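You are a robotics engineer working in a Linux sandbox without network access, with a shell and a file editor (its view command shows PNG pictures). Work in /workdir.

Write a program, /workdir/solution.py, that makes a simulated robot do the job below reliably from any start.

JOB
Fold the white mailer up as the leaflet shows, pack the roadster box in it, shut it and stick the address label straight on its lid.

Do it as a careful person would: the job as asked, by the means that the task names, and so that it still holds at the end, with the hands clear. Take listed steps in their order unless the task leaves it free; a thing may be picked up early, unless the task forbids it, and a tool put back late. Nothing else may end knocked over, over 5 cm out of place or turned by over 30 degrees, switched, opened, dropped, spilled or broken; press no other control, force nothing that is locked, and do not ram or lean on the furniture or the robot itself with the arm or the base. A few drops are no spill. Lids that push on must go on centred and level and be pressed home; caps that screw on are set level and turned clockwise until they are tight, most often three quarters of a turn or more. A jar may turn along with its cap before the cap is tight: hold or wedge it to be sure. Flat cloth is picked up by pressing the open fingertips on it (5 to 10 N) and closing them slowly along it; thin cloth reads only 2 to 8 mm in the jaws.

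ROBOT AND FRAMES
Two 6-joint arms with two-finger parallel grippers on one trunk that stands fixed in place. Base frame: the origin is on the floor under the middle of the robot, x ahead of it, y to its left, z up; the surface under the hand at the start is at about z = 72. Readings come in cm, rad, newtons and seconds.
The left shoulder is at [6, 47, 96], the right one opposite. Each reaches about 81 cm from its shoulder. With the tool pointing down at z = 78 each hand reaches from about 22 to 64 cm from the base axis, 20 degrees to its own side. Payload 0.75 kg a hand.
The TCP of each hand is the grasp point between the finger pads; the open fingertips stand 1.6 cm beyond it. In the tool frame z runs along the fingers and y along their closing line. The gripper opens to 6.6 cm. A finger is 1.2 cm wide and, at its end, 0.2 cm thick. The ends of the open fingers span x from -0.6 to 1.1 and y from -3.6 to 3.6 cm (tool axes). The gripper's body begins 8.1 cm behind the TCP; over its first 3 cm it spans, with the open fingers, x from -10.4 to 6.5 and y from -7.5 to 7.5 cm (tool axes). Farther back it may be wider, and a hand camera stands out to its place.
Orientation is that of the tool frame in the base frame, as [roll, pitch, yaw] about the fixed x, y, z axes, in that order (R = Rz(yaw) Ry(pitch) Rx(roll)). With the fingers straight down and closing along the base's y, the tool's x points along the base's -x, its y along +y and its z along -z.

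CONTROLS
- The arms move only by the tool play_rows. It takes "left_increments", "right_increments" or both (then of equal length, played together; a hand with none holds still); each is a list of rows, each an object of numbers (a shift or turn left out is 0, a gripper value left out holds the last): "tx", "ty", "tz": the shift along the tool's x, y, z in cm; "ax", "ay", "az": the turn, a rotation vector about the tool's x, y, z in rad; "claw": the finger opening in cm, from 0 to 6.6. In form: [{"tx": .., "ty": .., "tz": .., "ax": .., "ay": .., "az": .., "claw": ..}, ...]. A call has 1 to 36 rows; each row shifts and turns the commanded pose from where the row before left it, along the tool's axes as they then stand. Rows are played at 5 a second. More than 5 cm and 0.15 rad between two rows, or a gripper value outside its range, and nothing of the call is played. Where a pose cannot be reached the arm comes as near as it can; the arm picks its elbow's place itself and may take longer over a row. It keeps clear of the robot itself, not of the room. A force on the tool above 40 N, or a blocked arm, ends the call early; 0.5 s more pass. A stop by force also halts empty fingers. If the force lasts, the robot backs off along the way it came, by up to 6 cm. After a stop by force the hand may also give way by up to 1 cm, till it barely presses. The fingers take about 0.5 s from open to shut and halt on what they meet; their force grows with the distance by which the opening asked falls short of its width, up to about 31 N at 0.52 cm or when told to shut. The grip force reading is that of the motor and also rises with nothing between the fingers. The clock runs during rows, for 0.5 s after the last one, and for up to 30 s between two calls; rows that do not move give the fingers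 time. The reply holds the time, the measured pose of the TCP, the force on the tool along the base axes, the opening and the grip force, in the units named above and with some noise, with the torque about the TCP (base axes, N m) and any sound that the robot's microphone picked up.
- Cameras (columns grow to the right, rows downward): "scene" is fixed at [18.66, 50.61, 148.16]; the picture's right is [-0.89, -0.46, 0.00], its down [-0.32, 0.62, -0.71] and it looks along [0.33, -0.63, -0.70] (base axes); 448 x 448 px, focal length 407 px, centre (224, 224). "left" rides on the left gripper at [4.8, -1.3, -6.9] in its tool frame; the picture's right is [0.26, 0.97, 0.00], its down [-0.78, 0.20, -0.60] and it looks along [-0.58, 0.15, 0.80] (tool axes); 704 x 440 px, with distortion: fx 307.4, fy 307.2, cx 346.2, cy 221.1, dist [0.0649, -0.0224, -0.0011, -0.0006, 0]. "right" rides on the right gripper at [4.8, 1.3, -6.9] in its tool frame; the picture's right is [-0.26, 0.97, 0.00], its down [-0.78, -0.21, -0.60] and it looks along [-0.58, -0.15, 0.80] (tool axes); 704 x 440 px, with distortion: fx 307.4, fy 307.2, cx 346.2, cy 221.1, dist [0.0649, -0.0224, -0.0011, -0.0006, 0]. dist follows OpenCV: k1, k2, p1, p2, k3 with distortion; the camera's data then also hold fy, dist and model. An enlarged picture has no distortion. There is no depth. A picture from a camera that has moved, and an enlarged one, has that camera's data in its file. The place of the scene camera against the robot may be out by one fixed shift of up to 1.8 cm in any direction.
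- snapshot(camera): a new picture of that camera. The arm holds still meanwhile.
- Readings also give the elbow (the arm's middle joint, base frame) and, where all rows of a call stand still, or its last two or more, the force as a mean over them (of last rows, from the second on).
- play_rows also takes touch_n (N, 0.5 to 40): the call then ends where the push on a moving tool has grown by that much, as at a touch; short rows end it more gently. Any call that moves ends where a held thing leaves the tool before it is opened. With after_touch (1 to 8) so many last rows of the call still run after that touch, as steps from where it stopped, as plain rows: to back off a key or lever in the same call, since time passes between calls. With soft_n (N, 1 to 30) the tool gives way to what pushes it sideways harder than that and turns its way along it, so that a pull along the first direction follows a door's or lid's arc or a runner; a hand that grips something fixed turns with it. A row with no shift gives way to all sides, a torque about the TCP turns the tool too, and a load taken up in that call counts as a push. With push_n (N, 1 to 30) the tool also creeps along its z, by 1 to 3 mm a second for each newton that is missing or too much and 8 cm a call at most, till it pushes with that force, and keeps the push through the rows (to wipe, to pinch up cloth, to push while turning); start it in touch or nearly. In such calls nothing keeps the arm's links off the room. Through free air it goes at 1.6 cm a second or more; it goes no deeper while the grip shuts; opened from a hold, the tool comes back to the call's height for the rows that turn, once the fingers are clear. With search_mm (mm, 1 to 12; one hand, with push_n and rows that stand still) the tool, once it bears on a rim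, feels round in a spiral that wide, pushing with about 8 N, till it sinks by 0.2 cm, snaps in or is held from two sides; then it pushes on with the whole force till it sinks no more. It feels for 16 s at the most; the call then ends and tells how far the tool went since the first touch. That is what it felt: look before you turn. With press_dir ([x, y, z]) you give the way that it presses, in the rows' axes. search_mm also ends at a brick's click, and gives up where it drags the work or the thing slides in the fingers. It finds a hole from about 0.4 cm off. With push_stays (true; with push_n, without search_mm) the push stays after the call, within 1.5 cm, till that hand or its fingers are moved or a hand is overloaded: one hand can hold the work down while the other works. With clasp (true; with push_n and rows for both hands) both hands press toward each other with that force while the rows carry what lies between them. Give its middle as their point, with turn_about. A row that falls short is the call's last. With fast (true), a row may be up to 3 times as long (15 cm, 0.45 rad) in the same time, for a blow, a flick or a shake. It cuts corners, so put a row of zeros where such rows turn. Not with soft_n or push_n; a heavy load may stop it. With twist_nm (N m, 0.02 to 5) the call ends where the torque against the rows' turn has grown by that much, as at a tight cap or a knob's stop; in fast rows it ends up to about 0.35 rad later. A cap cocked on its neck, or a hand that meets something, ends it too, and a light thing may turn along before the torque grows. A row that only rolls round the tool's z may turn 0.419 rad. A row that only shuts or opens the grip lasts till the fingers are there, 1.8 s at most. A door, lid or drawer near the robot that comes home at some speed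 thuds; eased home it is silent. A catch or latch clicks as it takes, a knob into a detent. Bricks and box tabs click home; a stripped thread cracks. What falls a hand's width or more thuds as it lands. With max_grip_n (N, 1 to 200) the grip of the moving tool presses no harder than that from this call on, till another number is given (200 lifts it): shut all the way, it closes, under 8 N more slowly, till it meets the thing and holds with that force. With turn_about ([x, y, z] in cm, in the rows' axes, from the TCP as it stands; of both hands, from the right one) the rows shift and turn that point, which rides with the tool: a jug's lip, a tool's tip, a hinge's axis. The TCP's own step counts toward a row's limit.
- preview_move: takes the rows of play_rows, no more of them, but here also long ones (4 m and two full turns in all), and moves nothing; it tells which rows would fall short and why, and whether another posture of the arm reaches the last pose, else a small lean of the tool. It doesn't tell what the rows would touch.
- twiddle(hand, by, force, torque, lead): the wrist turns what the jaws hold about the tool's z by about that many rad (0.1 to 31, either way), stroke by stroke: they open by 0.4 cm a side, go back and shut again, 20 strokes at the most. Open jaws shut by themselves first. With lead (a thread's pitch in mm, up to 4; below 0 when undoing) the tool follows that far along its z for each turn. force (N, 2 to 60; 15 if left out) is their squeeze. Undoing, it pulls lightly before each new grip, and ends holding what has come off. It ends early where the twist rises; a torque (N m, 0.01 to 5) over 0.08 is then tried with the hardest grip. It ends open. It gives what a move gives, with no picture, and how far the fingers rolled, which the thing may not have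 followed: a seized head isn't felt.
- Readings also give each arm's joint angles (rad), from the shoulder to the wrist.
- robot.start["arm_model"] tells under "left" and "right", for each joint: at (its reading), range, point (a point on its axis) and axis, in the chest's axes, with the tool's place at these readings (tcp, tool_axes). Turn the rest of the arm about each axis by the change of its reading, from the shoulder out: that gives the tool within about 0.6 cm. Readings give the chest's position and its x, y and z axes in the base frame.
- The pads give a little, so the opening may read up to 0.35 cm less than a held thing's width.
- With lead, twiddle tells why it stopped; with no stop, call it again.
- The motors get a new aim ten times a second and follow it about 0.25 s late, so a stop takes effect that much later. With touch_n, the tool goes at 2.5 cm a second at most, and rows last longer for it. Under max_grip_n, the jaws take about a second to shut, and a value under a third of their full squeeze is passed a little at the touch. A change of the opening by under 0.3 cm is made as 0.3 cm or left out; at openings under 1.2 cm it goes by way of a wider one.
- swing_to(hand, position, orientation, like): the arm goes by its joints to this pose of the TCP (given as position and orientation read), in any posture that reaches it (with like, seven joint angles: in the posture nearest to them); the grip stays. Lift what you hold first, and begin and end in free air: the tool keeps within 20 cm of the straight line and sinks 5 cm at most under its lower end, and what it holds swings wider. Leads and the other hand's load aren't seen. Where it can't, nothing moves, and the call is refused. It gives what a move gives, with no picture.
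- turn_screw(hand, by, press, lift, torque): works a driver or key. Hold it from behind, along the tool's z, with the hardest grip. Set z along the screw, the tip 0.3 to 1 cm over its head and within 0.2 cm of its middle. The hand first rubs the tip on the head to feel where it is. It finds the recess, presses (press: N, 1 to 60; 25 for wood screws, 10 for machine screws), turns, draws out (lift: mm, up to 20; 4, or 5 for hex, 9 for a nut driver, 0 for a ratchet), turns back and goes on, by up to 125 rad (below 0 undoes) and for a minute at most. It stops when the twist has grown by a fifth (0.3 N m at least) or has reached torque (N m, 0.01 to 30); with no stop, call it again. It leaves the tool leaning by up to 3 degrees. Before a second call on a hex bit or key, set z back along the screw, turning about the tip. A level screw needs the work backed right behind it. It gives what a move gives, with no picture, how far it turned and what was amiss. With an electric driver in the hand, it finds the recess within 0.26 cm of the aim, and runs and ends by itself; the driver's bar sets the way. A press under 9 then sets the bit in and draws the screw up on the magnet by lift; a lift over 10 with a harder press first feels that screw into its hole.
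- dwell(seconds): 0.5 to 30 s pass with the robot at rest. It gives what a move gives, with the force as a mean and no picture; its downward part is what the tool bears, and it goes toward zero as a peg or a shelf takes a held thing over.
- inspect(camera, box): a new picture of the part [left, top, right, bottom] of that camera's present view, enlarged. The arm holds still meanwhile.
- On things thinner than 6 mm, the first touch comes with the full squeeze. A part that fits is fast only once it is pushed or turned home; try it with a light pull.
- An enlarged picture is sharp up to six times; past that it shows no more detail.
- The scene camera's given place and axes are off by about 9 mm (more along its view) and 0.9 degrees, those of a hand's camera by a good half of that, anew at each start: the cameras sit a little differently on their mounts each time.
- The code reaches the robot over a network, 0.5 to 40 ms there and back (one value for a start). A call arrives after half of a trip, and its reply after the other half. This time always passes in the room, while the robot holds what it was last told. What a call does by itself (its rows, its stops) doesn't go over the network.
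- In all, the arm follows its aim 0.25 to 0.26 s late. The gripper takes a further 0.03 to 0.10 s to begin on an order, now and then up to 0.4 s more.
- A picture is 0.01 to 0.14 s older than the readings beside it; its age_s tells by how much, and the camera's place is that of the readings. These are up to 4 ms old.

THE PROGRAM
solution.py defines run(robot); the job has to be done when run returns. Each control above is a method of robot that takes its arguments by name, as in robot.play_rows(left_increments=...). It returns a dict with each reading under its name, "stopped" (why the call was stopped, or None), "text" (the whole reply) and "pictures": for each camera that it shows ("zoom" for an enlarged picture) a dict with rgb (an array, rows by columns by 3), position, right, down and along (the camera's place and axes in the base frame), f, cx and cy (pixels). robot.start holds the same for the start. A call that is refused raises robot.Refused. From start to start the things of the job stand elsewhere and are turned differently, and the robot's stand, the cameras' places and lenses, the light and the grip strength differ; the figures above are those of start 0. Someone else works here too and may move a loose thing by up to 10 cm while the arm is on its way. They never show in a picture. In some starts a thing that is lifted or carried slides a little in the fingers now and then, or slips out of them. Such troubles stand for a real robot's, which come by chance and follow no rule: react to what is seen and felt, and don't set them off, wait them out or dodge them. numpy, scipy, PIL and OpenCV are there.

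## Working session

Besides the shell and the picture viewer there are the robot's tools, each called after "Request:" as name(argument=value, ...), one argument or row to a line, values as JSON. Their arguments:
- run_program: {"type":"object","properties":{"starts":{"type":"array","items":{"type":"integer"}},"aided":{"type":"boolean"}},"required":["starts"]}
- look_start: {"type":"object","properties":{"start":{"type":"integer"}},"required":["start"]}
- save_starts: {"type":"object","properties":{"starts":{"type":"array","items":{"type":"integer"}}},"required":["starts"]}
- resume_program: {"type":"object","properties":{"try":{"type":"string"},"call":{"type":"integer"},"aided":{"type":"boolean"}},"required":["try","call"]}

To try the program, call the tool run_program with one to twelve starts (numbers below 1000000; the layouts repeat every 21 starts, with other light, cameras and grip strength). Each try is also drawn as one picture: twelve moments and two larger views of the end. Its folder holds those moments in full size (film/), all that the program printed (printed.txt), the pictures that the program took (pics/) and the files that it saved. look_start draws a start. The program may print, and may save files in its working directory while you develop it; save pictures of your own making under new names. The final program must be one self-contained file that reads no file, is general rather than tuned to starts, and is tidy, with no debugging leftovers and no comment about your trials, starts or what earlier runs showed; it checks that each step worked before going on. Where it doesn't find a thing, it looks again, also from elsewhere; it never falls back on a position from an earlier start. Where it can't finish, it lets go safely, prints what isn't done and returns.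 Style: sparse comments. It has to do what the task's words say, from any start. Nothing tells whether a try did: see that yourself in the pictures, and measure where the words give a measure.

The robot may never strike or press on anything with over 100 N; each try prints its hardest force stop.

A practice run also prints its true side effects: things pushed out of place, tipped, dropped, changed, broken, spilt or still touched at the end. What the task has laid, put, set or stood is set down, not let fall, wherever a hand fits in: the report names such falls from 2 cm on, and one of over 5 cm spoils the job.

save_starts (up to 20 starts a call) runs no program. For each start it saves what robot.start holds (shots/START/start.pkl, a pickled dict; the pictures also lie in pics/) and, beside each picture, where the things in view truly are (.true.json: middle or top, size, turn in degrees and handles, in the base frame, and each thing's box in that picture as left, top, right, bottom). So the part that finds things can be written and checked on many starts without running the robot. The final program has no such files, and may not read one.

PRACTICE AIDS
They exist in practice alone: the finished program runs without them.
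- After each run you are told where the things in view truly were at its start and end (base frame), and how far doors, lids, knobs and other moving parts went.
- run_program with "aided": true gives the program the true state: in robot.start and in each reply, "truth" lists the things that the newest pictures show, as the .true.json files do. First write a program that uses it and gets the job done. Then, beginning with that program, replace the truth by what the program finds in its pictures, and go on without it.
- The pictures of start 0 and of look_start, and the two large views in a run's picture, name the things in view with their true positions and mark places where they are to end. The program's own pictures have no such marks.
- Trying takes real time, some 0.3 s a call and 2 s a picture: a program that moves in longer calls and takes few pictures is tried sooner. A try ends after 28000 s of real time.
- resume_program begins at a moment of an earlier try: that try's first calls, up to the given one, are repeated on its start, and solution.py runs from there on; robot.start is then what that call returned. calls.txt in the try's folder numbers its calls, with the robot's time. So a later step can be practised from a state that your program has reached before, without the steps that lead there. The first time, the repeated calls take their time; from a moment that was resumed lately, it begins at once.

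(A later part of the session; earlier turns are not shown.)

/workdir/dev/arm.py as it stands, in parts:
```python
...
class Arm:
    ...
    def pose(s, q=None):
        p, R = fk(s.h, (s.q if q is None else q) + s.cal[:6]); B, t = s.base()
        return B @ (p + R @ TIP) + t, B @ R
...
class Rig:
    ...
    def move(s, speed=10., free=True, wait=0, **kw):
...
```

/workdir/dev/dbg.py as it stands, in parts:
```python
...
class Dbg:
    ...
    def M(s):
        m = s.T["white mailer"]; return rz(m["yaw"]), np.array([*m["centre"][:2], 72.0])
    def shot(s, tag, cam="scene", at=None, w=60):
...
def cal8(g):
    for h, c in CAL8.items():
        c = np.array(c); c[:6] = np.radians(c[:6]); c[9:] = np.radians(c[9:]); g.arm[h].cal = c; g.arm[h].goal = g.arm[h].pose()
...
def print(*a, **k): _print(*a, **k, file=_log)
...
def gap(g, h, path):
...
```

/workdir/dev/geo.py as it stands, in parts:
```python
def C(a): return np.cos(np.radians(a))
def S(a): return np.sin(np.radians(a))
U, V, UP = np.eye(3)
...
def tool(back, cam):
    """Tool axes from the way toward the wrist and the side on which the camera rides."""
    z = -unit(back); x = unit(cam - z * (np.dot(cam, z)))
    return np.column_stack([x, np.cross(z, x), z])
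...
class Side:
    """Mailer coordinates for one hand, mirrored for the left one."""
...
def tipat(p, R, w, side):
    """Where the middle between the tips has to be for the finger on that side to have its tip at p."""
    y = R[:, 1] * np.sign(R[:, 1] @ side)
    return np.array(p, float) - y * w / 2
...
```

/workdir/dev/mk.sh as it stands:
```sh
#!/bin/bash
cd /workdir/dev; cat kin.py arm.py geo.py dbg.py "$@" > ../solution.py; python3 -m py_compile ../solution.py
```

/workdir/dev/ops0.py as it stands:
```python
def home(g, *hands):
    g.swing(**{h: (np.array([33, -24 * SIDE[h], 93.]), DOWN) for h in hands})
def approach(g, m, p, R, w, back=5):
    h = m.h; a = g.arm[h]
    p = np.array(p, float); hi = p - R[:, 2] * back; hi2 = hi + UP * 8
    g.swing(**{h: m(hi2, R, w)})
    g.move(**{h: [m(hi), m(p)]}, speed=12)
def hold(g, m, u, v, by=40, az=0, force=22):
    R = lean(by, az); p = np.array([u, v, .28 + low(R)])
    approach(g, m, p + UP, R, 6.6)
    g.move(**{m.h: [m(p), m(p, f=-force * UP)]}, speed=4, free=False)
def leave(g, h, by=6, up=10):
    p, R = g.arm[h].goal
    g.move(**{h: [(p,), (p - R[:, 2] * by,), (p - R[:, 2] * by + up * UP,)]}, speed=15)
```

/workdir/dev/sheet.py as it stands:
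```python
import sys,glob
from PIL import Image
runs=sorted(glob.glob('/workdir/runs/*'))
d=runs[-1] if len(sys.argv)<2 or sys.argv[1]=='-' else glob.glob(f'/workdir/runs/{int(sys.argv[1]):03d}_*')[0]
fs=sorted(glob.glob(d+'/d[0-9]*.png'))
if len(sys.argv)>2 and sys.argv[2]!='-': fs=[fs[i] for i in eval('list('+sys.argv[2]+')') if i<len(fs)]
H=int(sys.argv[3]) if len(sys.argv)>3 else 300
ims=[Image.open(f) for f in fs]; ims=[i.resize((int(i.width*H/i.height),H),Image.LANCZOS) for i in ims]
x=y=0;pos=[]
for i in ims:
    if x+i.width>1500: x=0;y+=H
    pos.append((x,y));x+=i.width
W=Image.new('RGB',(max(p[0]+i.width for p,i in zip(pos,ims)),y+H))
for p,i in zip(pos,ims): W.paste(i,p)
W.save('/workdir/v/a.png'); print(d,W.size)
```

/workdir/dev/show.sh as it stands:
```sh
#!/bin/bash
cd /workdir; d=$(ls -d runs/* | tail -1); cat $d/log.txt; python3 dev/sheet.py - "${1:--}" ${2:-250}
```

```bash
/workdir/dev/show.sh - 300
```

```text
[0] start:  M=[37.9, -1.5, 72.1] -85.0 t0
    hold l tip [1.15 9.07 0.71] err [0.15 0.07 0.03] F [ 5.8  4.1 23.8] w 6.58
    land [  3.03 -10.51   0.12] [ 4.4 -3.4  9. ] [-0.06  1.11 -0.15  0.6  -0.58 -0.1 ] 6.61
    push [ 3.05 -9.93  0.12] [  5.3 -17.2   7.4] [-1.67  0.7  -0.46 -1.58 -0.94  0.2 ] 6.61
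    arc 3 [ 3.06 -9.88  0.15] [ -1.1 -12.1  -2.3] [-1.69 -1.65 -0.3  -1.33 -0.68  0.02] 6.61
    arc 7 [ 3.09 -9.9   0.2 ] [ -2.2 -10.   -2.7] [-1.74 -1.96 -0.21 -1.17 -0.44 -0.17] 6.61
[1] 10 7:  M=[38.0, -1.5, 72.2] -85.0 t0
    arc 12 [ 3.13 -9.83  0.53] [ -2.3 -10.6  -3.5] [-1.7  -2.09 -0.26 -1.13 -0.63  0.  ] 6.61
    arc 18 [ 3.11 -9.79  0.77] [ -3.3 -10.2  -4. ] [-1.72 -2.25 -0.4  -1.06 -0.11 -0.02] 6.61
[2] 10 18: BW=2 M=[38.0, -1.5, 72.4] -84.0 t2
    arc 25 [ 3.11 -9.78  1.25] [ -2.4 -10.5  -3.7] [-1.8  -2.14 -0.59 -1.07  0.03 -0.15] 6.61
    arc 35 [ 3.12 -9.72  1.98] [ -1.1 -12.2  -3.3] [-1.88 -1.96 -0.68 -1.26 -0.21 -0.19] 6.61
[3] 10 35: BW=7 FW=1 ROW=1 M=[38.1, -1.5, 72.7] -84.0 t7
[4] left: FW=1 LOW=1 ROW=1 M=[38.0, -1.5, 72.2] -84.0 t0
    land [  2.03 -10.64   0.11] [ 4.6 -3.9  5.6] [-0.05  0.88 -0.1   0.02 -0.53  0.4 ] 6.61
    push [ 2.25 -9.75  0.14] [  6.5 -18.9   4.7] [-2.22  0.38 -0.53 -2.01 -0.95  0.19] 6.61
    arc 3 [ 2.28 -9.54  0.18] [ -1.6 -14.   -2.5] [-2.17 -2.   -0.24 -1.43 -0.74 -0.3 ] 6.61
    arc 7 [ 2.32 -9.53  0.35] [ -2.4 -12.6  -3.9] [-2.17 -2.4  -0.12 -1.32 -0.66 -0.37] 6.61
[5] 10 7: BW=1 ROW=1 M=[38.4, -1.4, 72.2] -84.0 t1
    arc 12 [ 2.33 -9.49  0.66] [ -2.7 -12.7  -4. ] [-2.16 -2.46 -0.21 -1.25 -0.55 -0.29] 6.61
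    arc 18 [ 2.34 -9.46  1.08] [ -3.4 -12.3  -4.2] [-2.17 -2.38 -0.31 -1.16 -0.35 -0.26] 6.61
[6] 10 18: BW=4 ROW=1 M=[38.5, -1.4, 72.5] -83.0 t4
    arc 25 [ 2.34 -9.4   1.54] [ -2.9 -12.4  -3.4] [-2.22 -2.27 -0.49 -0.98 -0.1  -0.43] 6.61
    arc 35 [ 2.35 -9.33  2.18] [ -1.2 -14.1  -2.6] [-2.24 -2.2  -0.45 -1.09 -0.41 -0.78] 6.61
[7] 10 35: BW=8 FW=2 ROW=1 M=[38.5, -1.3, 72.8] -83.0 t8
[8] left: FW=1 LOW=1 ROW=1 M=[38.5, -1.4, 72.2] -83.0 t0
    land [  2.94 -10.59   0.09] [ 2.7 -2.9  6.7] [-0.09  1.12 -0.3   0.25 -0.27 -0.21] 6.61
    push [ 3.08 -9.91  0.11] [  6.4 -21.5   7.5] [-2.2   0.47 -0.62 -2.3  -1.39  0.22] 6.61
    arc 3 [ 3.14 -9.76  0.12] [ -2.3 -14.2  -1.7] [-2.11 -1.81 -0.49 -1.98 -0.95 -0.01] 6.61
    arc 7 [ 3.18 -9.69  0.21] [ -2.6 -12.8  -4.1] [-2.06 -2.59 -0.31 -1.87 -0.82 -0.21] 6.61
[9] 4 7: FW=1 ROW=1 M=[38.7, -1.3, 72.2] -82.0 t0
    arc 12 [ 3.2  -9.62  0.47] [ -1.8 -13.9  -4. ] [-2.08 -2.71 -0.5  -1.64 -0.66 -0.09] 6.61
    arc 18 [ 3.2  -9.57  0.82] [ -1.5 -14.   -3.6] [-2.08 -2.66 -0.71 -1.59 -0.2  -0.03] 6.61
[10] 4 18: BW=3 FW=1 ROW=1 M=[38.8, -1.2, 72.4] -82.0 t3
    arc 25 [ 3.23 -9.52  1.42] [ -1.5 -13.8  -3.5] [-2.16 -2.41 -0.81 -1.3  -0.34 -0.44] 6.61
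    arc 35 [ 3.22 -9.44  2.05] [ -1.5 -14.5  -2.9] [-2.22 -2.29 -0.92 -1.24 -0.31 -0.45] 6.61
[11] 4 35: BW=7 FW=1 ROW=1 M=[38.9, -1.2, 72.8] -82.0 t7
[12] left: FW=1 LOW=1 ROW=1 M=[38.9, -1.2, 72.2] -82.0 t0
/workdir/runs/014_start8 (1500, 900)
```

```bash
cd /workdir/dev; cat >> dbg.py <<'E'
def rep(g, m, side, tag):
    a = g.arm[m.h]; p, Q = a.pose(); y = Q[:, 1] * np.sign(Q[:, 1] @ (m.R @ (m.m * side)))
    print("   ", tag, m.m * (m.R.T @ (p + y * a.width / 2 - m.t)), (m.m * (m.R.T @ np.array(g.last.get(m.h + "_mean force", a.force)))).round(1), a.width)
E
cat > e3.py <<'E'

def run(robot):
    g = Rig(robot); cal8(g); d = Dbg(g)
    home(g, "left", "right"); d.shot("start")
    L, Rt = Side(d.M(), -1), Side(d.M(), 1)
    hold(g, L, 2.5, 4.2, 45, 0, 28); d.at("left", "hold")
    m = Rt; h = m.h; w = 6.6; F = 12
    R = tool([0, -S(10), C(10)], -U); R2 = tool([S(25), -S(10), C(25)], U * -1)
    def at(r, a, off=0, u=2.4, R=R): return tipat(np.array([u, -5.26, .14]) + r * np.array([0, -C(a), S(a)]) + off * np.array([0, -S(a), -C(a)]), R, w, -V)
    approach(g, m, at(5.5, 0) + UP, R, w)
    g.move(**{h: [m(at(5.5, 0, .14), f=-3 * UP)]}, speed=3, free=False, wait=2); rep(g, m, -V, "land")
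    g.move(**{h: [m(at(4.74, 0, .14), f=-2 * UP), m(at(4.74, 0, .14), f=F * V - 2 * UP)]}, speed=2, free=False, wait=3); rep(g, m, -V, "push")
    arc = lambda a: m(at(4.74, a, .14), f=F * np.array([0, C(a), -S(a) * .5]) * (1 - a / 90))
    for a in (3, 7, 12, 18, 25, 35, 45):
        g.move(**{h: [arc(a)]}, speed=1.5, free=False, wait=2); rep(g, m, -V, f"arc {a}")
        if a in (7, 18, 35, 45): d.shot(f"{a}", at=m([3, -8, 0])[0], w=40)
    g.move(**{h: [m(at(r, a, .14)) for r, a in ((4.1, 58), (3.6, 75), (3.4, 90))]}, speed=4, free=False, wait=2); d.shot("90"); rep(g, m, -V, "90")
    path = [m(at(3.4, a, .2, u, R2), R2) for a, u in ((105, 3), (120, 3.5), (135, 4), (142, 4))]; print(gap(g, h, path))
    g.move(**{h: path}, speed=4, free=False, wait=2); d.shot("140"); rep(g, m, -V, "140")
    g.move(**{h: [m(at(3.4, a, .2, 4, R2)) for a in (120, 100, 80)] + [m(at(4, 60, .2, 4, R2)), m(at(4, 60, .2, 4, R2) + 8 * UP)]}, speed=8); home(g, h); d.shot("free")
    leave(g, "left"); L, m = Side(d.M(), -1), Side(d.M(), 1)
    hold(g, L, -1, 0.5, 45, 0, 28); d.at("left", "hold")
    R = tool([S(35), S(10), C(35)], U); F = 10
    def at(u, r, a, off=0): return tipat(np.array([u, 5.26, .14]) + r * np.array([0, C(a), S(a)]) + off * np.array([0, S(a), -C(a)]), R, w, V) - R[:, 0] * .6
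    approach(g, m, at(10.2, 5.1, 0) + UP, R, w)
    g.move(**{h: [m(at(10.2, 5.1, 0, .14), f=-3 * UP)]}, speed=3, free=False, wait=2); rep(g, m, V, "land")
    g.move(**{h: [m(at(10.2, 4.4, 0, .14), f=-2 * UP), m(at(10.2, 4.4, 0, .14), f=-F * V - 2 * UP)]}, speed=2, free=False, wait=3); rep(g, m, V, "push"); d.shot("push")
    arc = lambda a: m(at(10.2, 4.4, a, .14), f=F * np.array([0, -C(a), -S(a) * .5]) * (1 - a / 90))
    print(gap(g, h, [arc(a) for a in (0, 45, 90, 140)]))
    for a in (3, 7, 12, 18, 25, 35, 45):
        g.move(**{h: [arc(a)]}, speed=1.5, free=False, wait=2); rep(g, m, V, f"arc {a}")
        if a in (7, 18, 35, 45): d.shot(f"{a}", at=m([9, 8, 0])[0], w=40)
    g.move(**{h: [m(at(u, r, a, .14)) for u, r, a in ((9.3, 3.9, 55), (8.3, 3.4, 70), (7.8, 3.2, 85))]}, speed=4, free=False); d.shot("85"); d.at(h)
    leave(g, h); d.shot("free")
E
./mk.sh ops0.py e3.py
```

```text
(no output)
```

Request:
run_program(
  starts=[8],
  aided=true,
)

```text
start 8: the program ran to its end; ended at 85 s after 51 calls; force stops 0; side effects: parcel is still touched; picture: runs/015_start8/film.png
truly, at the start (base frame, cm): white mailer middle [37.9, -1.5, 72.1], turned -85.0 degrees; roadster box middle [53.6, 31.9, 73.7], turned 41.0 degrees; white mailer inside top [38.3, -1.5, 72.3], turned -85.0 degrees; address label middle [52.9, -34.6, 79.5], turned -79.0 degrees; white mailer left outer wall middle [36.9, 9.7, 72.1], turned to -0.0 degrees (shut 90.0, open 0.0); white mailer left wall top middle [36.6, 12.4, 72.1], turned to 0.0 degrees (shut 90.0, open 0.0); white mailer left front ear middle [29.4, 8.5, 72.1], turned to -0.0 degrees (shut 90.0, open 0.0); white mailer left inner wall middle [36.4, 15.1, 72.1], turned to 0.0 degrees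 (shut 90.0, open 0.0); white mailer left back ear middle [44.4, 9.9, 72.1], turned to 0.0 degrees (shut 90.0, open 0.0); white mailer right front ear middle [31.3, -12.9, 72.1], turned to -0.0 degrees (shut 90.0, open 0.0); white mailer front wall middle [30.3, -2.2, 72.1], turned to 0.0 degrees (shut 90.0, open 0.0); white mailer right outer wall middle [38.9, -12.7, 72.1], turned to -0.0 degrees (shut 90.0, open 0.0); white mailer right wall top middle [39.1, -15.4, 72.1], turned to 0.0 degrees (shut 90.0, open 0.0); white mailer right inner wall middle [39.4, -18.1, 72.1], turned to 0.0 degrees (shut 90.0, open 0.0); white mailer back wall middle [45.5, -0.8, 72.1], turned to -0.0 degrees (shut 90.0, open 0.0); white mailer left lid wing middle [52.2, 9.2, 72.1], turned to 0.0 degrees (shut 90.0, open 0.0)
truly, at the end (base frame, cm): white mailer middle [37.6, -1.4, 72.1], turned -86.0 degrees; roadster box middle [53.6, 31.9, 73.7], turned 41.0 degrees; white mailer inside top [38.0, -1.4, 72.3], turned -86.0 degrees; address label middle [52.9, -34.6, 79.5], turned -79.0 degrees; white mailer back wall middle [45.2, -0.9, 72.4], turned to 6.3 degrees (shut 90.0, open 0.0); white mailer front wall middle [30.0, -2.0, 72.2], turned to 0.2 degrees (shut 90.0, open 0.0); white mailer right outer wall middle [38.4, -12.6, 72.2], turned to 0.1 degrees (shut 90.0, open 0.0); white mailer left outer wall middle [36.8, 9.8, 72.2], turned to 0.6 degrees (shut 90.0, open 0.0); white mailer right back ear middle [45.6, -11.0, 73.9], turned to 43.0 degrees (shut 90.0, open 0.0); white mailer left back ear middle [44.3, 9.9, 72.4], turned to 0.1 degrees (shut 90.0, open 0.0); white mailer right front ear middle [30.9, -12.7, 72.2], turned to 0.1 degrees (shut 90.0, open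 0.0); white mailer right wall top middle [38.6, -15.4, 72.2], turned to -0.0 degrees (shut 90.0, open 0.0); white mailer left front ear middle [29.3, 8.8, 72.2], turned to 0.0 degrees (shut 90.0, open 0.0); white mailer left wall top middle [36.6, 12.5, 72.2], turned to -0.0 degrees (shut 90.0, open 0.0); white mailer lid middle [52.6, -0.3, 73.1], turned to -1.1 degrees (shut 90.0, open 0.0); white mailer right inner wall middle [38.8, -18.0, 72.2], turned to -0.0 degrees (shut 90.0, open 0.0)
truly, parts that move: white mailer left outer wall turns from 90 (shut) to 0 (open) degrees: -0 at the start, -0 to 1 on the way, 0.6 at the end; white mailer left wall top turns from 90 (shut) to 0 (open) degrees: 0 at the start, 0 to 0 on the way, -0 at the end; white mailer left front ear turns from 90 (shut) to 0 (open) degrees: -0 at the start, -0 to -0 on the way, 0 at the end; white mailer left inner wall turns from 90 (shut) to 0 (open) degrees: 0 at the start, 0 to 0 on the way, -0 at the end; white mailer left back ear turns from 90 (shut) to 0 (open) degrees: 0 at the start, 0 to 0.1 on the way, 0.1 at the end; white mailer right front ear turns from 90 (shut) to 0 (open) degrees: -0 at the start, -0 to 0.1 on the way, 0.1 at the end; white mailer front wall turns from 90 (shut) to 0 (open) degrees: 0 at the start, 0 to 7.3 on the way, 0.2 at the end; white mailer right outer wall turns from 90 (shut) to 0 (open) degrees: -0 at the start, -0 to 0.1 on the way, 0.1 at the end
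```

```bash
/workdir/dev/show.sh - 250
```

```text
[0] start:  M=[37.9, -1.5, 72.1] -85.0 t0
    hold l tip [-2.41  4.23  0.7 ] err [ 0.09  0.03 -0.  ] F [ 2.4 -0.2 25.8] w 6.58
    land [  2.39 -10.53   0.12] [ 5.1 -3.8  8.3] 6.61
    push [ 2.47 -9.86  0.14] [  4.8 -16.6   7. ] 6.61
    arc 3 [ 2.53 -9.76  0.16] [  1.4 -12.4  -0.6] 6.61
    arc 7 [ 2.53 -9.75  0.21] [ -2.8 -10.1  -4.1] 6.61
[1] 7: FW=1 LOW=1 M=[38.1, -1.5, 72.1] -84.0 t0
    arc 12 [ 2.54 -9.73  0.4 ] [-3.8 -8.7 -4.4] 6.61
    arc 18 [ 2.53 -9.7   0.75] [-3.5 -7.5 -5.6] 6.61
[2] 18: FW=7 LOW=1 M=[38.1, -1.5, 72.1] -84.0 t0
    arc 25 [ 3.07 -8.48  1.68] [ 0.6 -0.2 -3.5] 6.61
    arc 35 [ 3.02 -8.42  2.29] [ 0.9 -0.9 -3.5] 6.61
[3] 35: LOW=1 M=[38.2, -1.5, 72.1] -84.0 t0
    arc 45 [ 2.98 -8.18  2.85] [ 0.8 -0.4 -3.3] 6.61
[4] 45: LOW=1 M=[38.2, -1.5, 72.1] -84.0 t0
[5] 90: LOW=1 M=[38.2, -1.5, 72.1] -84.0 t0
    90 [ 2.42 -5.46  3.53] [ 5.6 -4.2  1.3] 6.61
gap 3.9 body z 7.5 q4..6 [0.5 0.3 1.8] [0.5 0.4 1.9]
[6] 140: LOW=1 M=[38.1, -1.5, 72.1] -84.0 t0
    140 [ 4.03 -2.83  2.37] [ 3.4 -4.1  2.4] 6.61
[7] free: LOW=1 M=[38.1, -1.5, 72.1] -84.0 t0
    hold l tip [1.1  0.54 0.65] err [ 0.1   0.04 -0.05] F [ 1.1  1.3 24. ] w 6.61
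    land [ 9.49 10.29  0.55] [ 5.9 -8.6  8.9] 6.51
    push [9.53 9.62 0.56] [-0.4 11.2  0.9] 6.61
[8] push:  M=[37.9, -1.2, 72.1] -84.0 t0
gap 5.7 body z 3.0 q4..6 [ 0.8  0.8 -1.7] [ 0.9  1.  -1.5]
    arc 3 [9.69 9.35 0.58] [ 0.  11.4 -1. ] 6.61
    arc 7 [9.74 9.26 0.56] [-0.7 13.9 -2.9] 6.61
[9] 7: LOW=1 M=[37.7, -1.3, 72.1] -85.0 t0
    arc 12 [9.76 9.23 0.61] [-2.1 15.9 -4.3] 6.61
    arc 18 [9.8  9.16 0.99] [-2.8 14.9 -5.3] 6.61
[10] 18: BW=3 LOW=1 RBE=6 M=[37.7, -1.3, 72.1] -85.0 t0
    arc 25 [9.82 9.02 1.5 ] [-3.  15.  -4.8] 6.61
    arc 35 [9.88 8.74 2.1 ] [-3.6 14.1 -5.4] 6.61
[11] 35: BW=10 LOW=1 RBE=24 M=[37.6, -1.4, 72.1] -86.0 t0
    arc 45 [9.87 8.54 2.69] [-3.8 13.4 -5. ] 6.61
[12] 45: BW=12 LOW=1 RBE=32 M=[37.6, -1.4, 72.1] -86.0 t0
[13] 85: BW=27 LOW=1 RBE=88 M=[37.6, -1.4, 72.1] -86.0 t0
     r tip [7.97 5.02 5.09] err [0.62 1.76 0.76] F [-0.2 15.3  1. ] w 6.61
[14] free: BW=6 LOW=1 LID=-1 RBE=43 M=[37.6, -1.4, 72.1] -86.0 t0
/workdir/runs/015_start8 (1500, 750)
```

View /workdir/v/a.png

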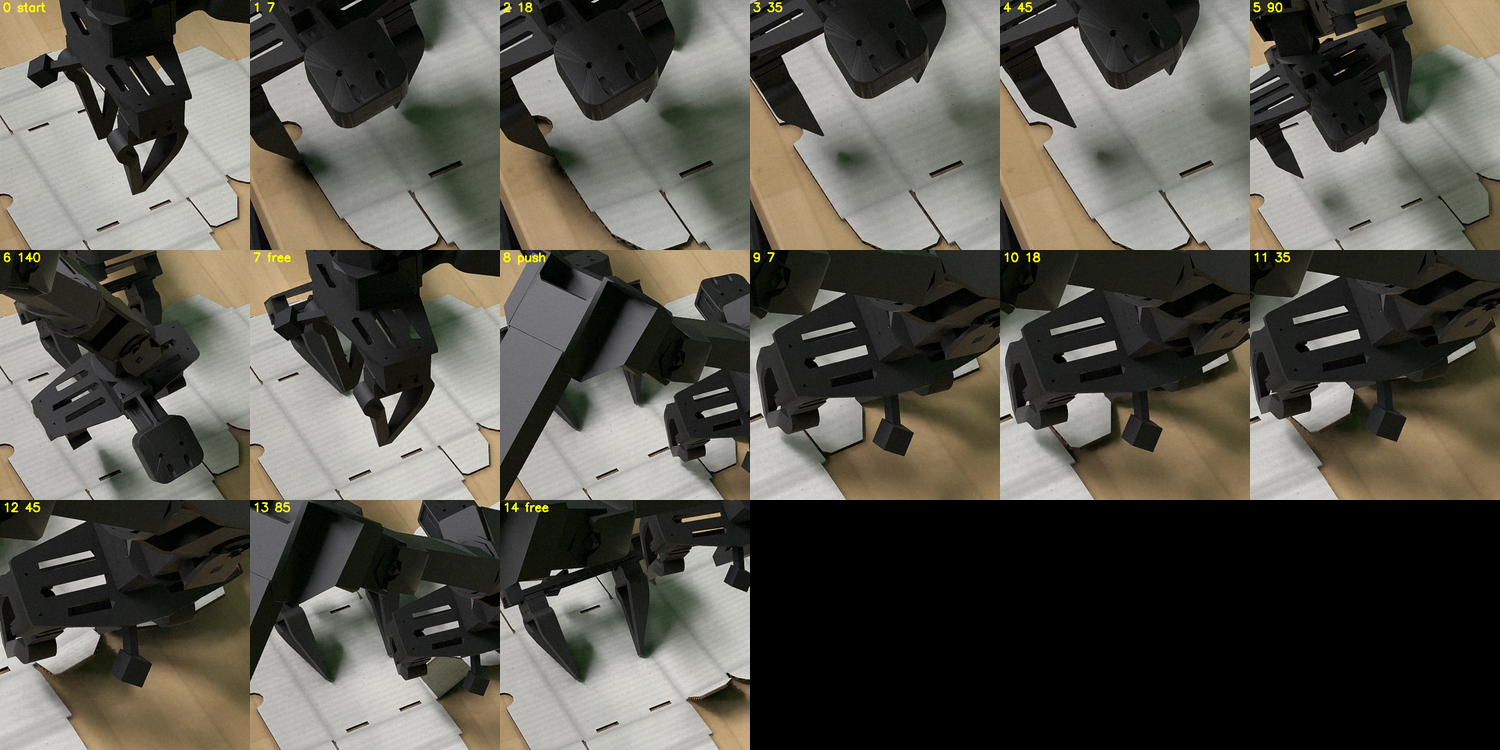

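```bash
cd /workdir/dev; cat > e3.py <<'E'

def run(robot):
    g = Rig(robot); cal8(g); d = Dbg(g)
    home(g, "left", "right"); d.shot("start")
    L, Rt = Side(d.M(), -1), Side(d.M(), 1)
    hold(g, L, 2.0, 4.2, 45, 0, 28); d.at("left", "hold")
    ph = g.arm["left"].goal[0]
    back = lambda f: [(ph, None, None, m.R @ (-28 * UP - f * V))]
    m = Rt; h = m.h; w = 6.6; F = 20
    R = tool([0, -S(10), C(10)], -U); R2 = tool([S(25), -S(10), C(25)], U * -1)
    def at(r, a, off=0, u=2.4, R=R): return tipat(np.array([u, -5.26, .14]) + r * np.array([0, -C(a), S(a)]) + off * np.array([0, -S(a), -C(a)]), R, w, -V)
    approach(g, m, at(5.5, 0) + UP, R, w)
    g.move(**{h: [m(at(5.5, 0, .14), f=-3 * UP)]}, speed=3, free=False, wait=2); rep(g, m, -V, "land")
    g.move(**{h: [m(at(4.74, 0, .14), f=-2 * UP), m(at(4.74, 0, .14), f=F * V - 2 * UP)]}, left=back(0) + back(8), speed=2, free=False, wait=3); rep(g, m, -V, "push")
    arc = lambda a: m(at(4.74, a, .14), f=F * np.array([0, C(a), -S(a)]) * min(1, 1.5 - a / 40) + min(a, 5) * np.array([0, S(a), C(a)]))
    for a in (2, 5, 10, 15, 20, 27, 35, 45):
        g.move(**{h: [arc(a)]}, speed=1.5, free=False, wait=2); rep(g, m, -V, f"arc {a}")
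        if a in (5, 15, 27, 45): d.shot(f"{a}", at=m([3, -8, 0])[0], w=40)
    for k in range(2):
        for r, a in ((4.1, 58), (3.6, 75), (3.4, 90), (3.4, 105), (3.4, 120), (3.4, 135), (3.4, 145)):
            g.move(**{h: [m(at(r, a, .14))]}, speed=3, free=False, wait=3); rep(g, m, -V, f"{a} {at(r, a, .14) - 3.3 * np.array([0, C(10), S(10)])}")
            if a in (58, 90, 120, 145): d.shot(f"{a}")
        g.move(**{h: [m(at(3.4, a, .2)) for a in (120, 100, 80)] + [m(at(4, 50, .2))]}, left=back(0), speed=5); d.shot("free")
    leave(g, h); leave(g, "left"); d.shot("free")
E
./mk.sh ops0.py e3.py
```

```text
(no output)
```

Request:
run_program(
  starts=[8],
  aided=true,
)

```text
start 8: the program ran to its end; ended at 73 s after 50 calls; force stops 1, the hardest at 40 N; side effects: none; picture: runs/016_start8/film.png
truly, at the start (base frame, cm): white mailer middle [37.9, -1.5, 72.1], turned -85.0 degrees; roadster box middle [53.6, 31.9, 73.7], turned 41.0 degrees; white mailer inside top [38.3, -1.5, 72.3], turned -85.0 degrees; address label middle [52.9, -34.6, 79.5], turned -79.0 degrees; white mailer left outer wall middle [36.9, 9.7, 72.1], turned to -0.0 degrees (shut 90.0, open 0.0); white mailer left wall top middle [36.6, 12.4, 72.1], turned to 0.0 degrees (shut 90.0, open 0.0); white mailer left front ear middle [29.4, 8.5, 72.1], turned to -0.0 degrees (shut 90.0, open 0.0); white mailer left inner wall middle [36.4, 15.1, 72.1], turned to 0.0 degrees (shut 90.0, open 0.0); white mailer left back ear middle [44.4, 9.9, 72.1], turned to 0.0 degrees (shut 90.0, open 0.0); white mailer right front ear middle [31.3, -12.9, 72.1], turned to -0.0 degrees (shut 90.0, open 0.0); white mailer front wall middle [30.3, -2.2, 72.1], turned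 to 0.0 degrees (shut 90.0, open 0.0); white mailer right outer wall middle [38.9, -12.7, 72.1], turned to -0.0 degrees (shut 90.0, open 0.0); white mailer right wall top middle [39.1, -15.4, 72.1], turned to 0.0 degrees (shut 90.0, open 0.0); white mailer right inner wall middle [39.4, -18.1, 72.1], turned to 0.0 degrees (shut 90.0, open 0.0); white mailer back wall middle [45.5, -0.8, 72.1], turned to -0.0 degrees (shut 90.0, open 0.0); white mailer left lid wing middle [52.2, 9.2, 72.1], turned to 0.0 degrees (shut 90.0, open 0.0)
truly, at the end (base frame, cm): white mailer middle [38.7, -1.4, 72.1], turned -82.0 degrees; roadster box middle [53.6, 31.9, 73.7], turned 41.0 degrees; white mailer inside top [39.1, -1.3, 72.3], turned -82.0 degrees; address label middle [52.9, -34.6, 79.5], turned -79.0 degrees; white mailer left back ear middle [44.7, 10.3, 72.2], turned to 0.1 degrees (shut 90.0, open 0.0); white mailer front wall middle [31.1, -2.4, 72.1], turned to 0.0 degrees (shut 90.0, open 0.0); white mailer left outer wall middle [37.2, 9.8, 72.2], turned to 0.9 degrees (shut 90.0, open 0.0); white mailer back wall middle [46.3, -0.3, 72.1], turned to -0.0 degrees (shut 90.0, open 0.0); white mailer left wall top middle [36.8, 12.5, 72.2], turned to -0.1 degrees (shut 90.0, open 0.0); white mailer left lid wing middle [52.5, 10.0, 72.2], turned to 0.1 degrees (shut 90.0, open 0.0); white mailer right front ear middle [32.7, -13.1, 72.2], turned to 0.4 degrees (shut 90.0, open 0.0); white mailer left inner wall middle [36.4, 15.1, 72.3], turned to -0.1 degrees (shut 90.0, open 0.0); white mailer lid middle [53.7, 0.7, 72.2], turned to 0.1 degrees (shut 90.0, open 0.0); white mailer left front ear middle [29.8, 8.2, 72.2], turned to 0.0 degrees (shut 90.0, open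 0.0); white mailer right outer wall middle [40.2, -12.5, 72.2], turned to 0.5 degrees (shut 90.0, open 0.0); white mailer right wall top middle [40.6, -15.2, 72.2], turned to -0.1 degrees (shut 90.0, open 0.0)
truly, parts that move: white mailer left outer wall turns from 90 (shut) to 0 (open) degrees: -0 at the start, -0 to 1 on the way, 0.9 at the end; white mailer left wall top turns from 90 (shut) to 0 (open) degrees: 0 at the start, -0.1 to 0 on the way, -0.1 at the end; white mailer left front ear turns from 90 (shut) to 0 (open) degrees: -0 at the start, -0 to -0 on the way, 0 at the end; white mailer left inner wall turns from 90 (shut) to 0 (open) degrees: 0 at the start, -0.1 to 0 on the way, -0.1 at the end; white mailer left back ear turns from 90 (shut) to 0 (open) degrees: 0 at the start, 0 to 0.1 on the way, 0.1 at the end; white mailer right front ear turns from 90 (shut) to 0 (open) degrees: -0 at the start, -0 to 0.4 on the way, 0.4 at the end; white mailer front wall turns from 90 (shut) to 0 (open) degrees: 0 at the start, 0 to 0.1 on the way, 0 at the end; white mailer right outer wall turns from 90 (shut) to 0 (open) degrees: -0 at the start, -0 to 0.5 on the way, 0.5 at the end
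```

```bash
/workdir/dev/show.sh - 250
```

```text
[0] start:  M=[37.9, -1.5, 72.1] -85.0 t0
    hold l tip [-1.93  4.19  0.69] err [ 0.07 -0.01 -0.01] F [-3.2 -2.5 29.2] w 6.58
    land [  2.2  -10.43   0.13] [ 4.6 -3.3  5.7] 6.61
    push [ 2.41 -9.72  0.14] [  5.5 -25.6   9.6] 6.61
STOP stopped in row 3 (left hand): the force on the tool passed its limit at 40 N (the readings are from after the stop); the commanded pose is now the measured one
    arc 2 [ 2.66 -9.14  0.14] [  4.4 -20.2   0.4] 6.61
    arc 5 [ 2.29 -8.8   1.06] [-5.6  3.  -3.1] 6.61
[1] 5: LOW=1 RBE=1 M=[38.7, -1.4, 72.1] -82.0 t0
    arc 10 [ 2.98 -8.93  1.28] [-3.1  1.7 -3.6] 6.61
    arc 15 [ 2.91 -9.01  1.53] [-1.  -0.  -3.2] 6.61
[2] 15: LOW=1 RBE=1 M=[38.7, -1.4, 72.1] -82.0 t0
    arc 20 [ 2.95 -9.01  1.77] [ 0.6 -0.5 -3.5] 6.61
    arc 27 [ 2.94 -9.3   2.11] [ 0.6 -0.4 -3.5] 6.61
[3] 27: LOW=1 RBE=1 M=[38.7, -1.4, 72.1] -82.0 t0
    arc 35 [ 2.72 -9.47  2.55] [-0.2  0.3 -3.3] 6.61
    arc 45 [ 2.52 -9.69  3.16] [ 0.9 -0.2 -3.6] 6.61
[4] 45: LOW=1 RBE=1 M=[38.7, -1.4, 72.1] -82.0 t0
    58 [ 2.4  -7.55  3.54] [  1.79 -10.09   3.56] [ 5.6 -3.6  0.9] 6.61
[5] 58: LOW=1 RBE=1 M=[38.7, -1.4, 72.1] -82.0 t0
    75 [ 2.4  -6.33  3.58] [ 1.64 -9.03  3.57] [ 5.7 -3.8  1.1] 6.61
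    90 [ 2.4  -5.4   3.54] [ 1.56 -8.05  3.51] [ 5.6 -3.8  1.1] 6.61
[6] 90: LOW=1 RBE=1 M=[38.7, -1.4, 72.1] -82.0 t0
    105 [ 2.4  -4.52  3.46] [ 1.58 -7.16  3.34] [ 5.7 -4.1  1. ] 6.61
    120 [ 2.4  -3.68  3.15] [ 1.56 -6.4   2.94] [ 6.1 -4.2  1.1] 6.61
[7] 120: LOW=1 RBE=1 M=[38.7, -1.4, 72.1] -82.0 t0
    135 [ 2.4  -2.95  2.64] [ 1.55 -5.71  2.45] [ 6.1 -4.1  1.5] 6.61
    145 [ 2.4  -2.56  2.2 ] [ 1.55 -5.31  1.91] [ 5.3 -3.9  2. ] 6.61
[8] 145: LOW=1 RBE=1 M=[38.7, -1.4, 72.1] -82.0 t0
[9] free: LOW=1 RBE=1 M=[38.7, -1.4, 72.1] -82.0 t0
    58 [ 2.4  -7.55  3.54] [ 2.02 -9.59  3.26] [ 0.4 -0.4 -3.4] 6.61
[10] 58: LOW=1 RBE=1 M=[38.7, -1.4, 72.1] -82.0 t0
    75 [ 2.4  -6.33  3.58] [ 2.03 -8.38  3.62] [ 5.9 -3.9  1.2] 6.61
    90 [ 2.4  -5.4   3.54] [ 1.98 -7.46  3.49] [ 5.3 -3.8  1.2] 6.61
[11] 90: LOW=1 M=[38.7, -1.4, 72.1] -82.0 t0
    105 [ 2.4  -4.52  3.46] [ 1.88 -6.6   3.41] [ 5.8 -3.9  1.4] 6.61
    120 [ 2.4  -3.68  3.15] [ 1.96 -5.77  3.07] [ 5.8 -4.4  1.5] 6.61
[12] 120: LOW=1 M=[38.7, -1.4, 72.1] -82.0 t0
    135 [ 2.4  -2.95  2.64] [ 1.94 -5.07  2.52] [ 6.  -4.5  1.2] 6.61
    145 [ 2.4  -2.56  2.2 ] [ 1.83 -4.66  2.06] [ 5.2 -3.9  1.9] 6.61
[13] 145: LOW=1 RBE=1 M=[38.7, -1.4, 72.1] -82.0 t0
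[14] free: LOW=1 RBE=1 M=[38.7, -1.4, 72.1] -82.0 t0
[15] free: LOW=1 M=[38.7, -1.4, 72.1] -82.0 t0
/workdir/runs/016_start8 (1500, 750)
```

```bash
cd /workdir/dev; sed -i 's/hold(g, L, 2.0, 4.2, 45, 0, 28)/hold(g, L, 2.0, 4.2, 45, 0, 22)/; s/-28 \* UP - f/-22 * UP - f/; s/F = 20/F = 17/; s/back(8)/back(0)/; s/min(a, 5) \*/min(a, 3) */; s/rep(g, m, -V, f"arc {a}")/rep(g, m, -V, f"arc {a} {g.arm['"'"'left'"'"'].force}")/; s/f"{a} {at(r, a, .14) - 3.3 \* np.array(\[0, C(10), S(10)\])}"/f"{a}"/' e3.py; ./mk.sh ops0.py e3.py
```

```text
(no output)
```

Request:
run_program(
  starts=[8],
  aided=true,
)

```text
start 8: the program ran to its end; ended at 72 s after 50 calls; force stops 1, the hardest at 40 N; side effects: none; picture: runs/017_start8/film.png
truly, at the start (base frame, cm): white mailer middle [37.9, -1.5, 72.1], turned -85.0 degrees; roadster box middle [53.6, 31.9, 73.7], turned 41.0 degrees; white mailer inside top [38.3, -1.5, 72.3], turned -85.0 degrees; address label middle [52.9, -34.6, 79.5], turned -79.0 degrees; white mailer left outer wall middle [36.9, 9.7, 72.1], turned to -0.0 degrees (shut 90.0, open 0.0); white mailer left wall top middle [36.6, 12.4, 72.1], turned to 0.0 degrees (shut 90.0, open 0.0); white mailer left front ear middle [29.4, 8.5, 72.1], turned to -0.0 degrees (shut 90.0, open 0.0); white mailer left inner wall middle [36.4, 15.1, 72.1], turned to 0.0 degrees (shut 90.0, open 0.0); white mailer left back ear middle [44.4, 9.9, 72.1], turned to 0.0 degrees (shut 90.0, open 0.0); white mailer right front ear middle [31.3, -12.9, 72.1], turned to -0.0 degrees (shut 90.0, open 0.0); white mailer front wall middle [30.3, -2.2, 72.1], turned to 0.0 degrees (shut 90.0, open 0.0); white mailer right outer wall middle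 [38.9, -12.7, 72.1], turned to -0.0 degrees (shut 90.0, open 0.0); white mailer right wall top middle [39.1, -15.4, 72.1], turned to 0.0 degrees (shut 90.0, open 0.0); white mailer right inner wall middle [39.4, -18.1, 72.1], turned to 0.0 degrees (shut 90.0, open 0.0); white mailer back wall middle [45.5, -0.8, 72.1], turned to -0.0 degrees (shut 90.0, open 0.0); white mailer left lid wing middle [52.2, 9.2, 72.1], turned to 0.0 degrees (shut 90.0, open 0.0)
truly, at the end (base frame, cm): white mailer middle [39.5, -1.1, 72.1], turned -80.0 degrees; roadster box middle [53.6, 31.9, 73.7], turned 41.0 degrees; white mailer inside top [39.9, -1.1, 72.3], turned -80.0 degrees; address label middle [52.9, -34.6, 79.5], turned -79.0 degrees; white mailer left back ear middle [44.9, 10.8, 72.2], turned to 0.4 degrees (shut 90.0, open 0.0); white mailer left outer wall middle [37.5, 9.9, 72.2], turned to 0.6 degrees (shut 90.0, open 0.0); white mailer back wall middle [47.0, 0.3, 72.1], turned to -0.0 degrees (shut 90.0, open 0.0); white mailer left wall top middle [37.0, 12.6, 72.2], turned to -0.0 degrees (shut 90.0, open 0.0); white mailer front wall middle [32.0, -2.5, 72.2], turned to 0.8 degrees (shut 90.0, open 0.0); white mailer left inner wall middle [36.5, 15.3, 72.2], turned to -0.0 degrees (shut 90.0, open 0.0); white mailer left lid wing middle [52.8, 10.9, 72.2], turned to 0.2 degrees (shut 90.0, open 0.0); white mailer right front ear middle [34.0, -13.1, 72.2], turned to 0.3 degrees (shut 90.0, open 0.0); white mailer left front ear middle [30.2, 8.1, 72.2], turned to 0.5 degrees (shut 90.0, open 0.0); white mailer lid middle [54.4, 1.6, 72.2], turned to 0.0 degrees (shut 90.0, open 0.0); white mailer right outer wall middle [41.5, -12.2, 72.2], turned to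 0.1 degrees (shut 90.0, open 0.0); white mailer right wall top middle [42.0, -14.9, 72.2], turned to -0.0 degrees (shut 90.0, open 0.0)
truly, parts that move: white mailer left outer wall turns from 90 (shut) to 0 (open) degrees: -0 at the start, -0 to 0.9 on the way, 0.6 at the end; white mailer left wall top turns from 90 (shut) to 0 (open) degrees: 0 at the start, 0 to 0 on the way, -0 at the end; white mailer left front ear turns from 90 (shut) to 0 (open) degrees: -0 at the start, -0 to 0.5 on the way, 0.5 at the end; white mailer left inner wall turns from 90 (shut) to 0 (open) degrees: 0 at the start, 0 to 0 on the way, -0 at the end; white mailer left back ear turns from 90 (shut) to 0 (open) degrees: 0 at the start, 0 to 0.4 on the way, 0.4 at the end; white mailer right front ear turns from 90 (shut) to 0 (open) degrees: -0 at the start, -0 to 0.3 on the way, 0.3 at the end; white mailer front wall turns from 90 (shut) to 0 (open) degrees: 0 at the start, 0 to 0.8 on the way, 0.8 at the end; white mailer right outer wall turns from 90 (shut) to 0 (open) degrees: -0 at the start, -0 to 0.4 on the way, 0.1 at the end
```

```bash
/workdir/dev/show.sh - 250
```

```text
[0] start:  M=[37.9, -1.5, 72.1] -85.0 t0
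    hold l tip [-1.92  4.19  0.7 ] err [ 0.08 -0.01 -0.  ] F [-0.5 -2.6 23. ] w 6.58
    land [  2.42 -10.5    0.13] [ 6.5 -4.7  6.8] 6.61
STOP stopped in row 9 (left hand): the force on the tool passed its limit at 40 N (the readings are from after the stop); the commanded pose is now the measured one
STOP stopped in row 9 (left hand): the force on the tool passed its limit at 40 N (the readings are from after the stop); the commanded pose is now the measured one
    push [ 2.74 -9.19  0.13] [  4.4 -15.8   3.9] 6.61
    arc 2 [-0.5  0.7 -0.1] [ 3.18 -7.77  0.63] [-3.   1.5 -2.7] 6.61
    arc 5 [0.4 0.4 0. ] [ 3.35 -7.65  1.18] [-1.5  1.  -3.4] 6.61
[1] 5: FW=1 M=[39.8, -1.3, 72.1] -80.0 t0
    arc 10 [-0.2  0.   0.1] [ 3.43 -7.59  1.53] [-1.7  0.9 -3.4] 6.61
    arc 15 [0.5 0.4 0. ] [ 3.39 -7.46  1.89] [-1.7  1.  -3. ] 6.61
[2] 15: FW=1 M=[39.8, -1.3, 72.1] -80.0 t0
    arc 20 [ 0.9 -0.2 -0.2] [ 3.3  -7.31  2.19] [-0.3  0.2 -3.6] 6.61
    arc 27 [ 0.7 -0.8  0.4] [ 3.39 -7.49  2.48] [ 1.  -0.4 -3.5] 6.61
[3] 27: FW=1 M=[39.8, -1.3, 72.1] -80.0 t0
    arc 35 [ 1.1 -1.5 -0.4] [ 3.25 -7.77  2.92] [ 0.9  0.  -3.3] 6.61
    arc 45 [ 0.6 -1.   0.6] [ 2.86 -7.98  3.57] [ 0.5 -0.3 -3.3] 6.61
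[4] 45: FW=1 RBE=1 M=[39.8, -1.3, 72.1] -80.0 t0
    58 [ 2.29 -7.9   4.09] [ 5.6 -3.6  1.2] 6.61
[5] 58: FW=1 RBE=1 M=[39.8, -1.3, 72.1] -80.0 t0
    75 [ 2.28 -6.67  4.12] [ 5.6 -3.8  0.9] 6.61
    90 [ 2.17 -5.77  4.11] [ 5.7 -4.2  0.9] 6.61
[6] 90: FW=1 RBE=1 M=[39.8, -1.3, 72.1] -80.0 t0
    105 [ 2.08 -4.86  4.01] [ 6.2 -4.5  1.1] 6.61
    120 [ 2.07 -4.09  3.65] [ 5.9 -4.3  1.2] 6.61
[7] 120: FW=1 M=[39.8, -1.3, 72.1] -80.0 t0
    135 [ 2.14 -3.37  3.17] [ 5.6 -4.5  1.2] 6.61
    145 [ 2.13 -2.89  2.77] [ 5.5 -4.4  1.4] 6.61
[8] 145: FW=1 RBE=1 M=[39.8, -1.3, 72.1] -80.0 t0
[9] free: FW=1 LOW=1 RBE=1 M=[39.7, -1.2, 72.1] -80.0 t0
    58 [ 2.33 -7.93  3.65] [ 0.5 -0.4 -3.3] 6.61
[10] 58: FW=1 LOW=1 RBE=1 M=[39.6, -1.2, 72.1] -80.0 t0
    75 [ 2.27 -6.64  4.16] [ 5.7 -3.9  1.4] 6.61
    90 [ 2.19 -5.71  4.12] [ 5.4 -4.1  1.3] 6.61
[11] 90: FW=1 LOW=1 M=[39.6, -1.2, 72.1] -80.0 t0
    105 [ 2.17 -4.89  3.97] [ 5.7 -4.2  1.1] 6.61
    120 [ 2.14 -4.    3.66] [ 5.8 -4.5  1.4] 6.61
[12] 120: FW=1 LOW=1 M=[39.6, -1.1, 72.1] -80.0 t0
    135 [ 2.11 -3.22  3.2 ] [ 5.9 -4.4  1.1] 6.61
    145 [ 2.03 -2.84  2.79] [ 5.  -4.3  1.9] 6.61
[13] 145: FW=1 LOW=1 RBE=1 M=[39.6, -1.1, 72.1] -80.0 t0
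[14] free: FW=1 LOW=1 RBE=1 M=[39.5, -1.1, 72.1] -80.0 t0
[15] free: FW=1 LOW=1 M=[39.5, -1.1, 72.1] -80.0 t0
/workdir/runs/017_start8 (1500, 750)
```

```bash
cd /workdir/dev; cat > e3.py <<'E'

def run(robot):
    g = Rig(robot); cal8(g); d = Dbg(g)
    home(g, "left", "right"); d.shot("start")
    L, m = Side(d.M(), -1), Side(d.M(), 1)
    hold(g, L, 2.0, 4.2, 45, 0, 20); d.at("left", "hold")
    h = m.h; w = 6.6; F = 8
    T = lambda k: tool([S(k), 0, C(k)], -V)
    def at(r, a, k, v=-7.3): return tipat(np.array([8.5 + r * C(a) + .14 * S(a), v, .14 + r * S(a) - .14 * C(a)]), T(k), w, U), T(k)
    approach(g, m, at(5.4, 0, 12)[0] + UP, T(12), w)
    g.move(**{h: [m(*at(5.4, 0, 12), f=-3 * UP)]}, speed=3, free=False, wait=2); rep(g, m, U, "land")
    g.move(**{h: [m(*at(4.67, 0, 12), f=-2 * UP), m(*at(4.67, 0, 12), f=-F * U - 2 * UP)]}, speed=2, free=False, wait=3); rep(g, m, U, "push")
    for a, k in ((3, 12), (10, 14), (20, 25), (28, 40)):
        g.move(**{h: [m(*at(4.67, a, k), f=-F * U * (1 - a / 60))]}, speed=2.5, free=False, wait=2); rep(g, m, U, f"arc {a}")
        if a in (10, 28): d.shot(f"{a}", at=m([11, -8, 0])[0], w=40)
    P = lambda u, v, z, k: m(tipat(np.array([u, v, z]), T(k), w, U), T(k))
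    for u, v, z, k in ((11.5, -7.8, 1.3, 52), (10, -8.7, .8, 56), (8.8, -9.1, .7, 56), (7.6, -9.1, .7, 56)):
        g.move(**{h: [P(u, v, z, k)]}, speed=3, free=False, wait=2); rep(g, m, U, f"under {u}"); d.shot(f"{u}", at=m([9, -8, 0])[0], w=40)
    for a, u in ((20, 7.4), (35, 7.2), (50, 7.2), (60, 7.2)):
        g.move(**{h: [P(u, -5.26 - 3.8 * C(a), 3.8 * S(a) - .3, 56)]}, speed=3, free=False, wait=2); rep(g, m, U, f"lift {a}"); d.shot(f"{a}", at=m([9, -8, 0])[0], w=40)
    leave(g, h, 7, 5); home(g, h); d.shot("free")
    m = Side(d.M(), 1); a0 = d.T["white mailer front wall"]["now"]
    R = tool([0, -S(15), C(15)], -U)
    def at(r, a, u=2.4): return tipat(np.array([u, -5.26, .14]) + r * np.array([0, -C(a), S(a)]) + .14 * np.array([0, -S(a), -C(a)]), R, w, -V)
    steps = ((4.6, 8), (4.3, 25), (4.1, 45), (4, 60), (3.9, 75), (3.9, 90), (3.9, 105), (3.9, 120), (3.9, 135), (3.9, 145))
    for k in range(3):
        off = UP * 6 * (k == 0)
        approach(g, m, at(5.8, 6) + off, R, w)
        for r, a in steps:
            g.move(**{h: [m(at(r, a) + off)]}, speed=3, free=False, wait=3); rep(g, m, -V, f"{a} {g.arm['left'].force}")
            if k and a in (45, 90, 120, 145): d.shot(f"{a}")
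        g.move(**{h: [m(at(3.9, a) + off) for a in (120, 100, 80)] + [m(at(4.5, 50) + off)]}, speed=5); leave(g, h, 4, 2)
        if k: d.shot("free")
    leave(g, "left"); d.shot("free")
E
./mk.sh ops0.py e3.py
```

```text
(no output)
```

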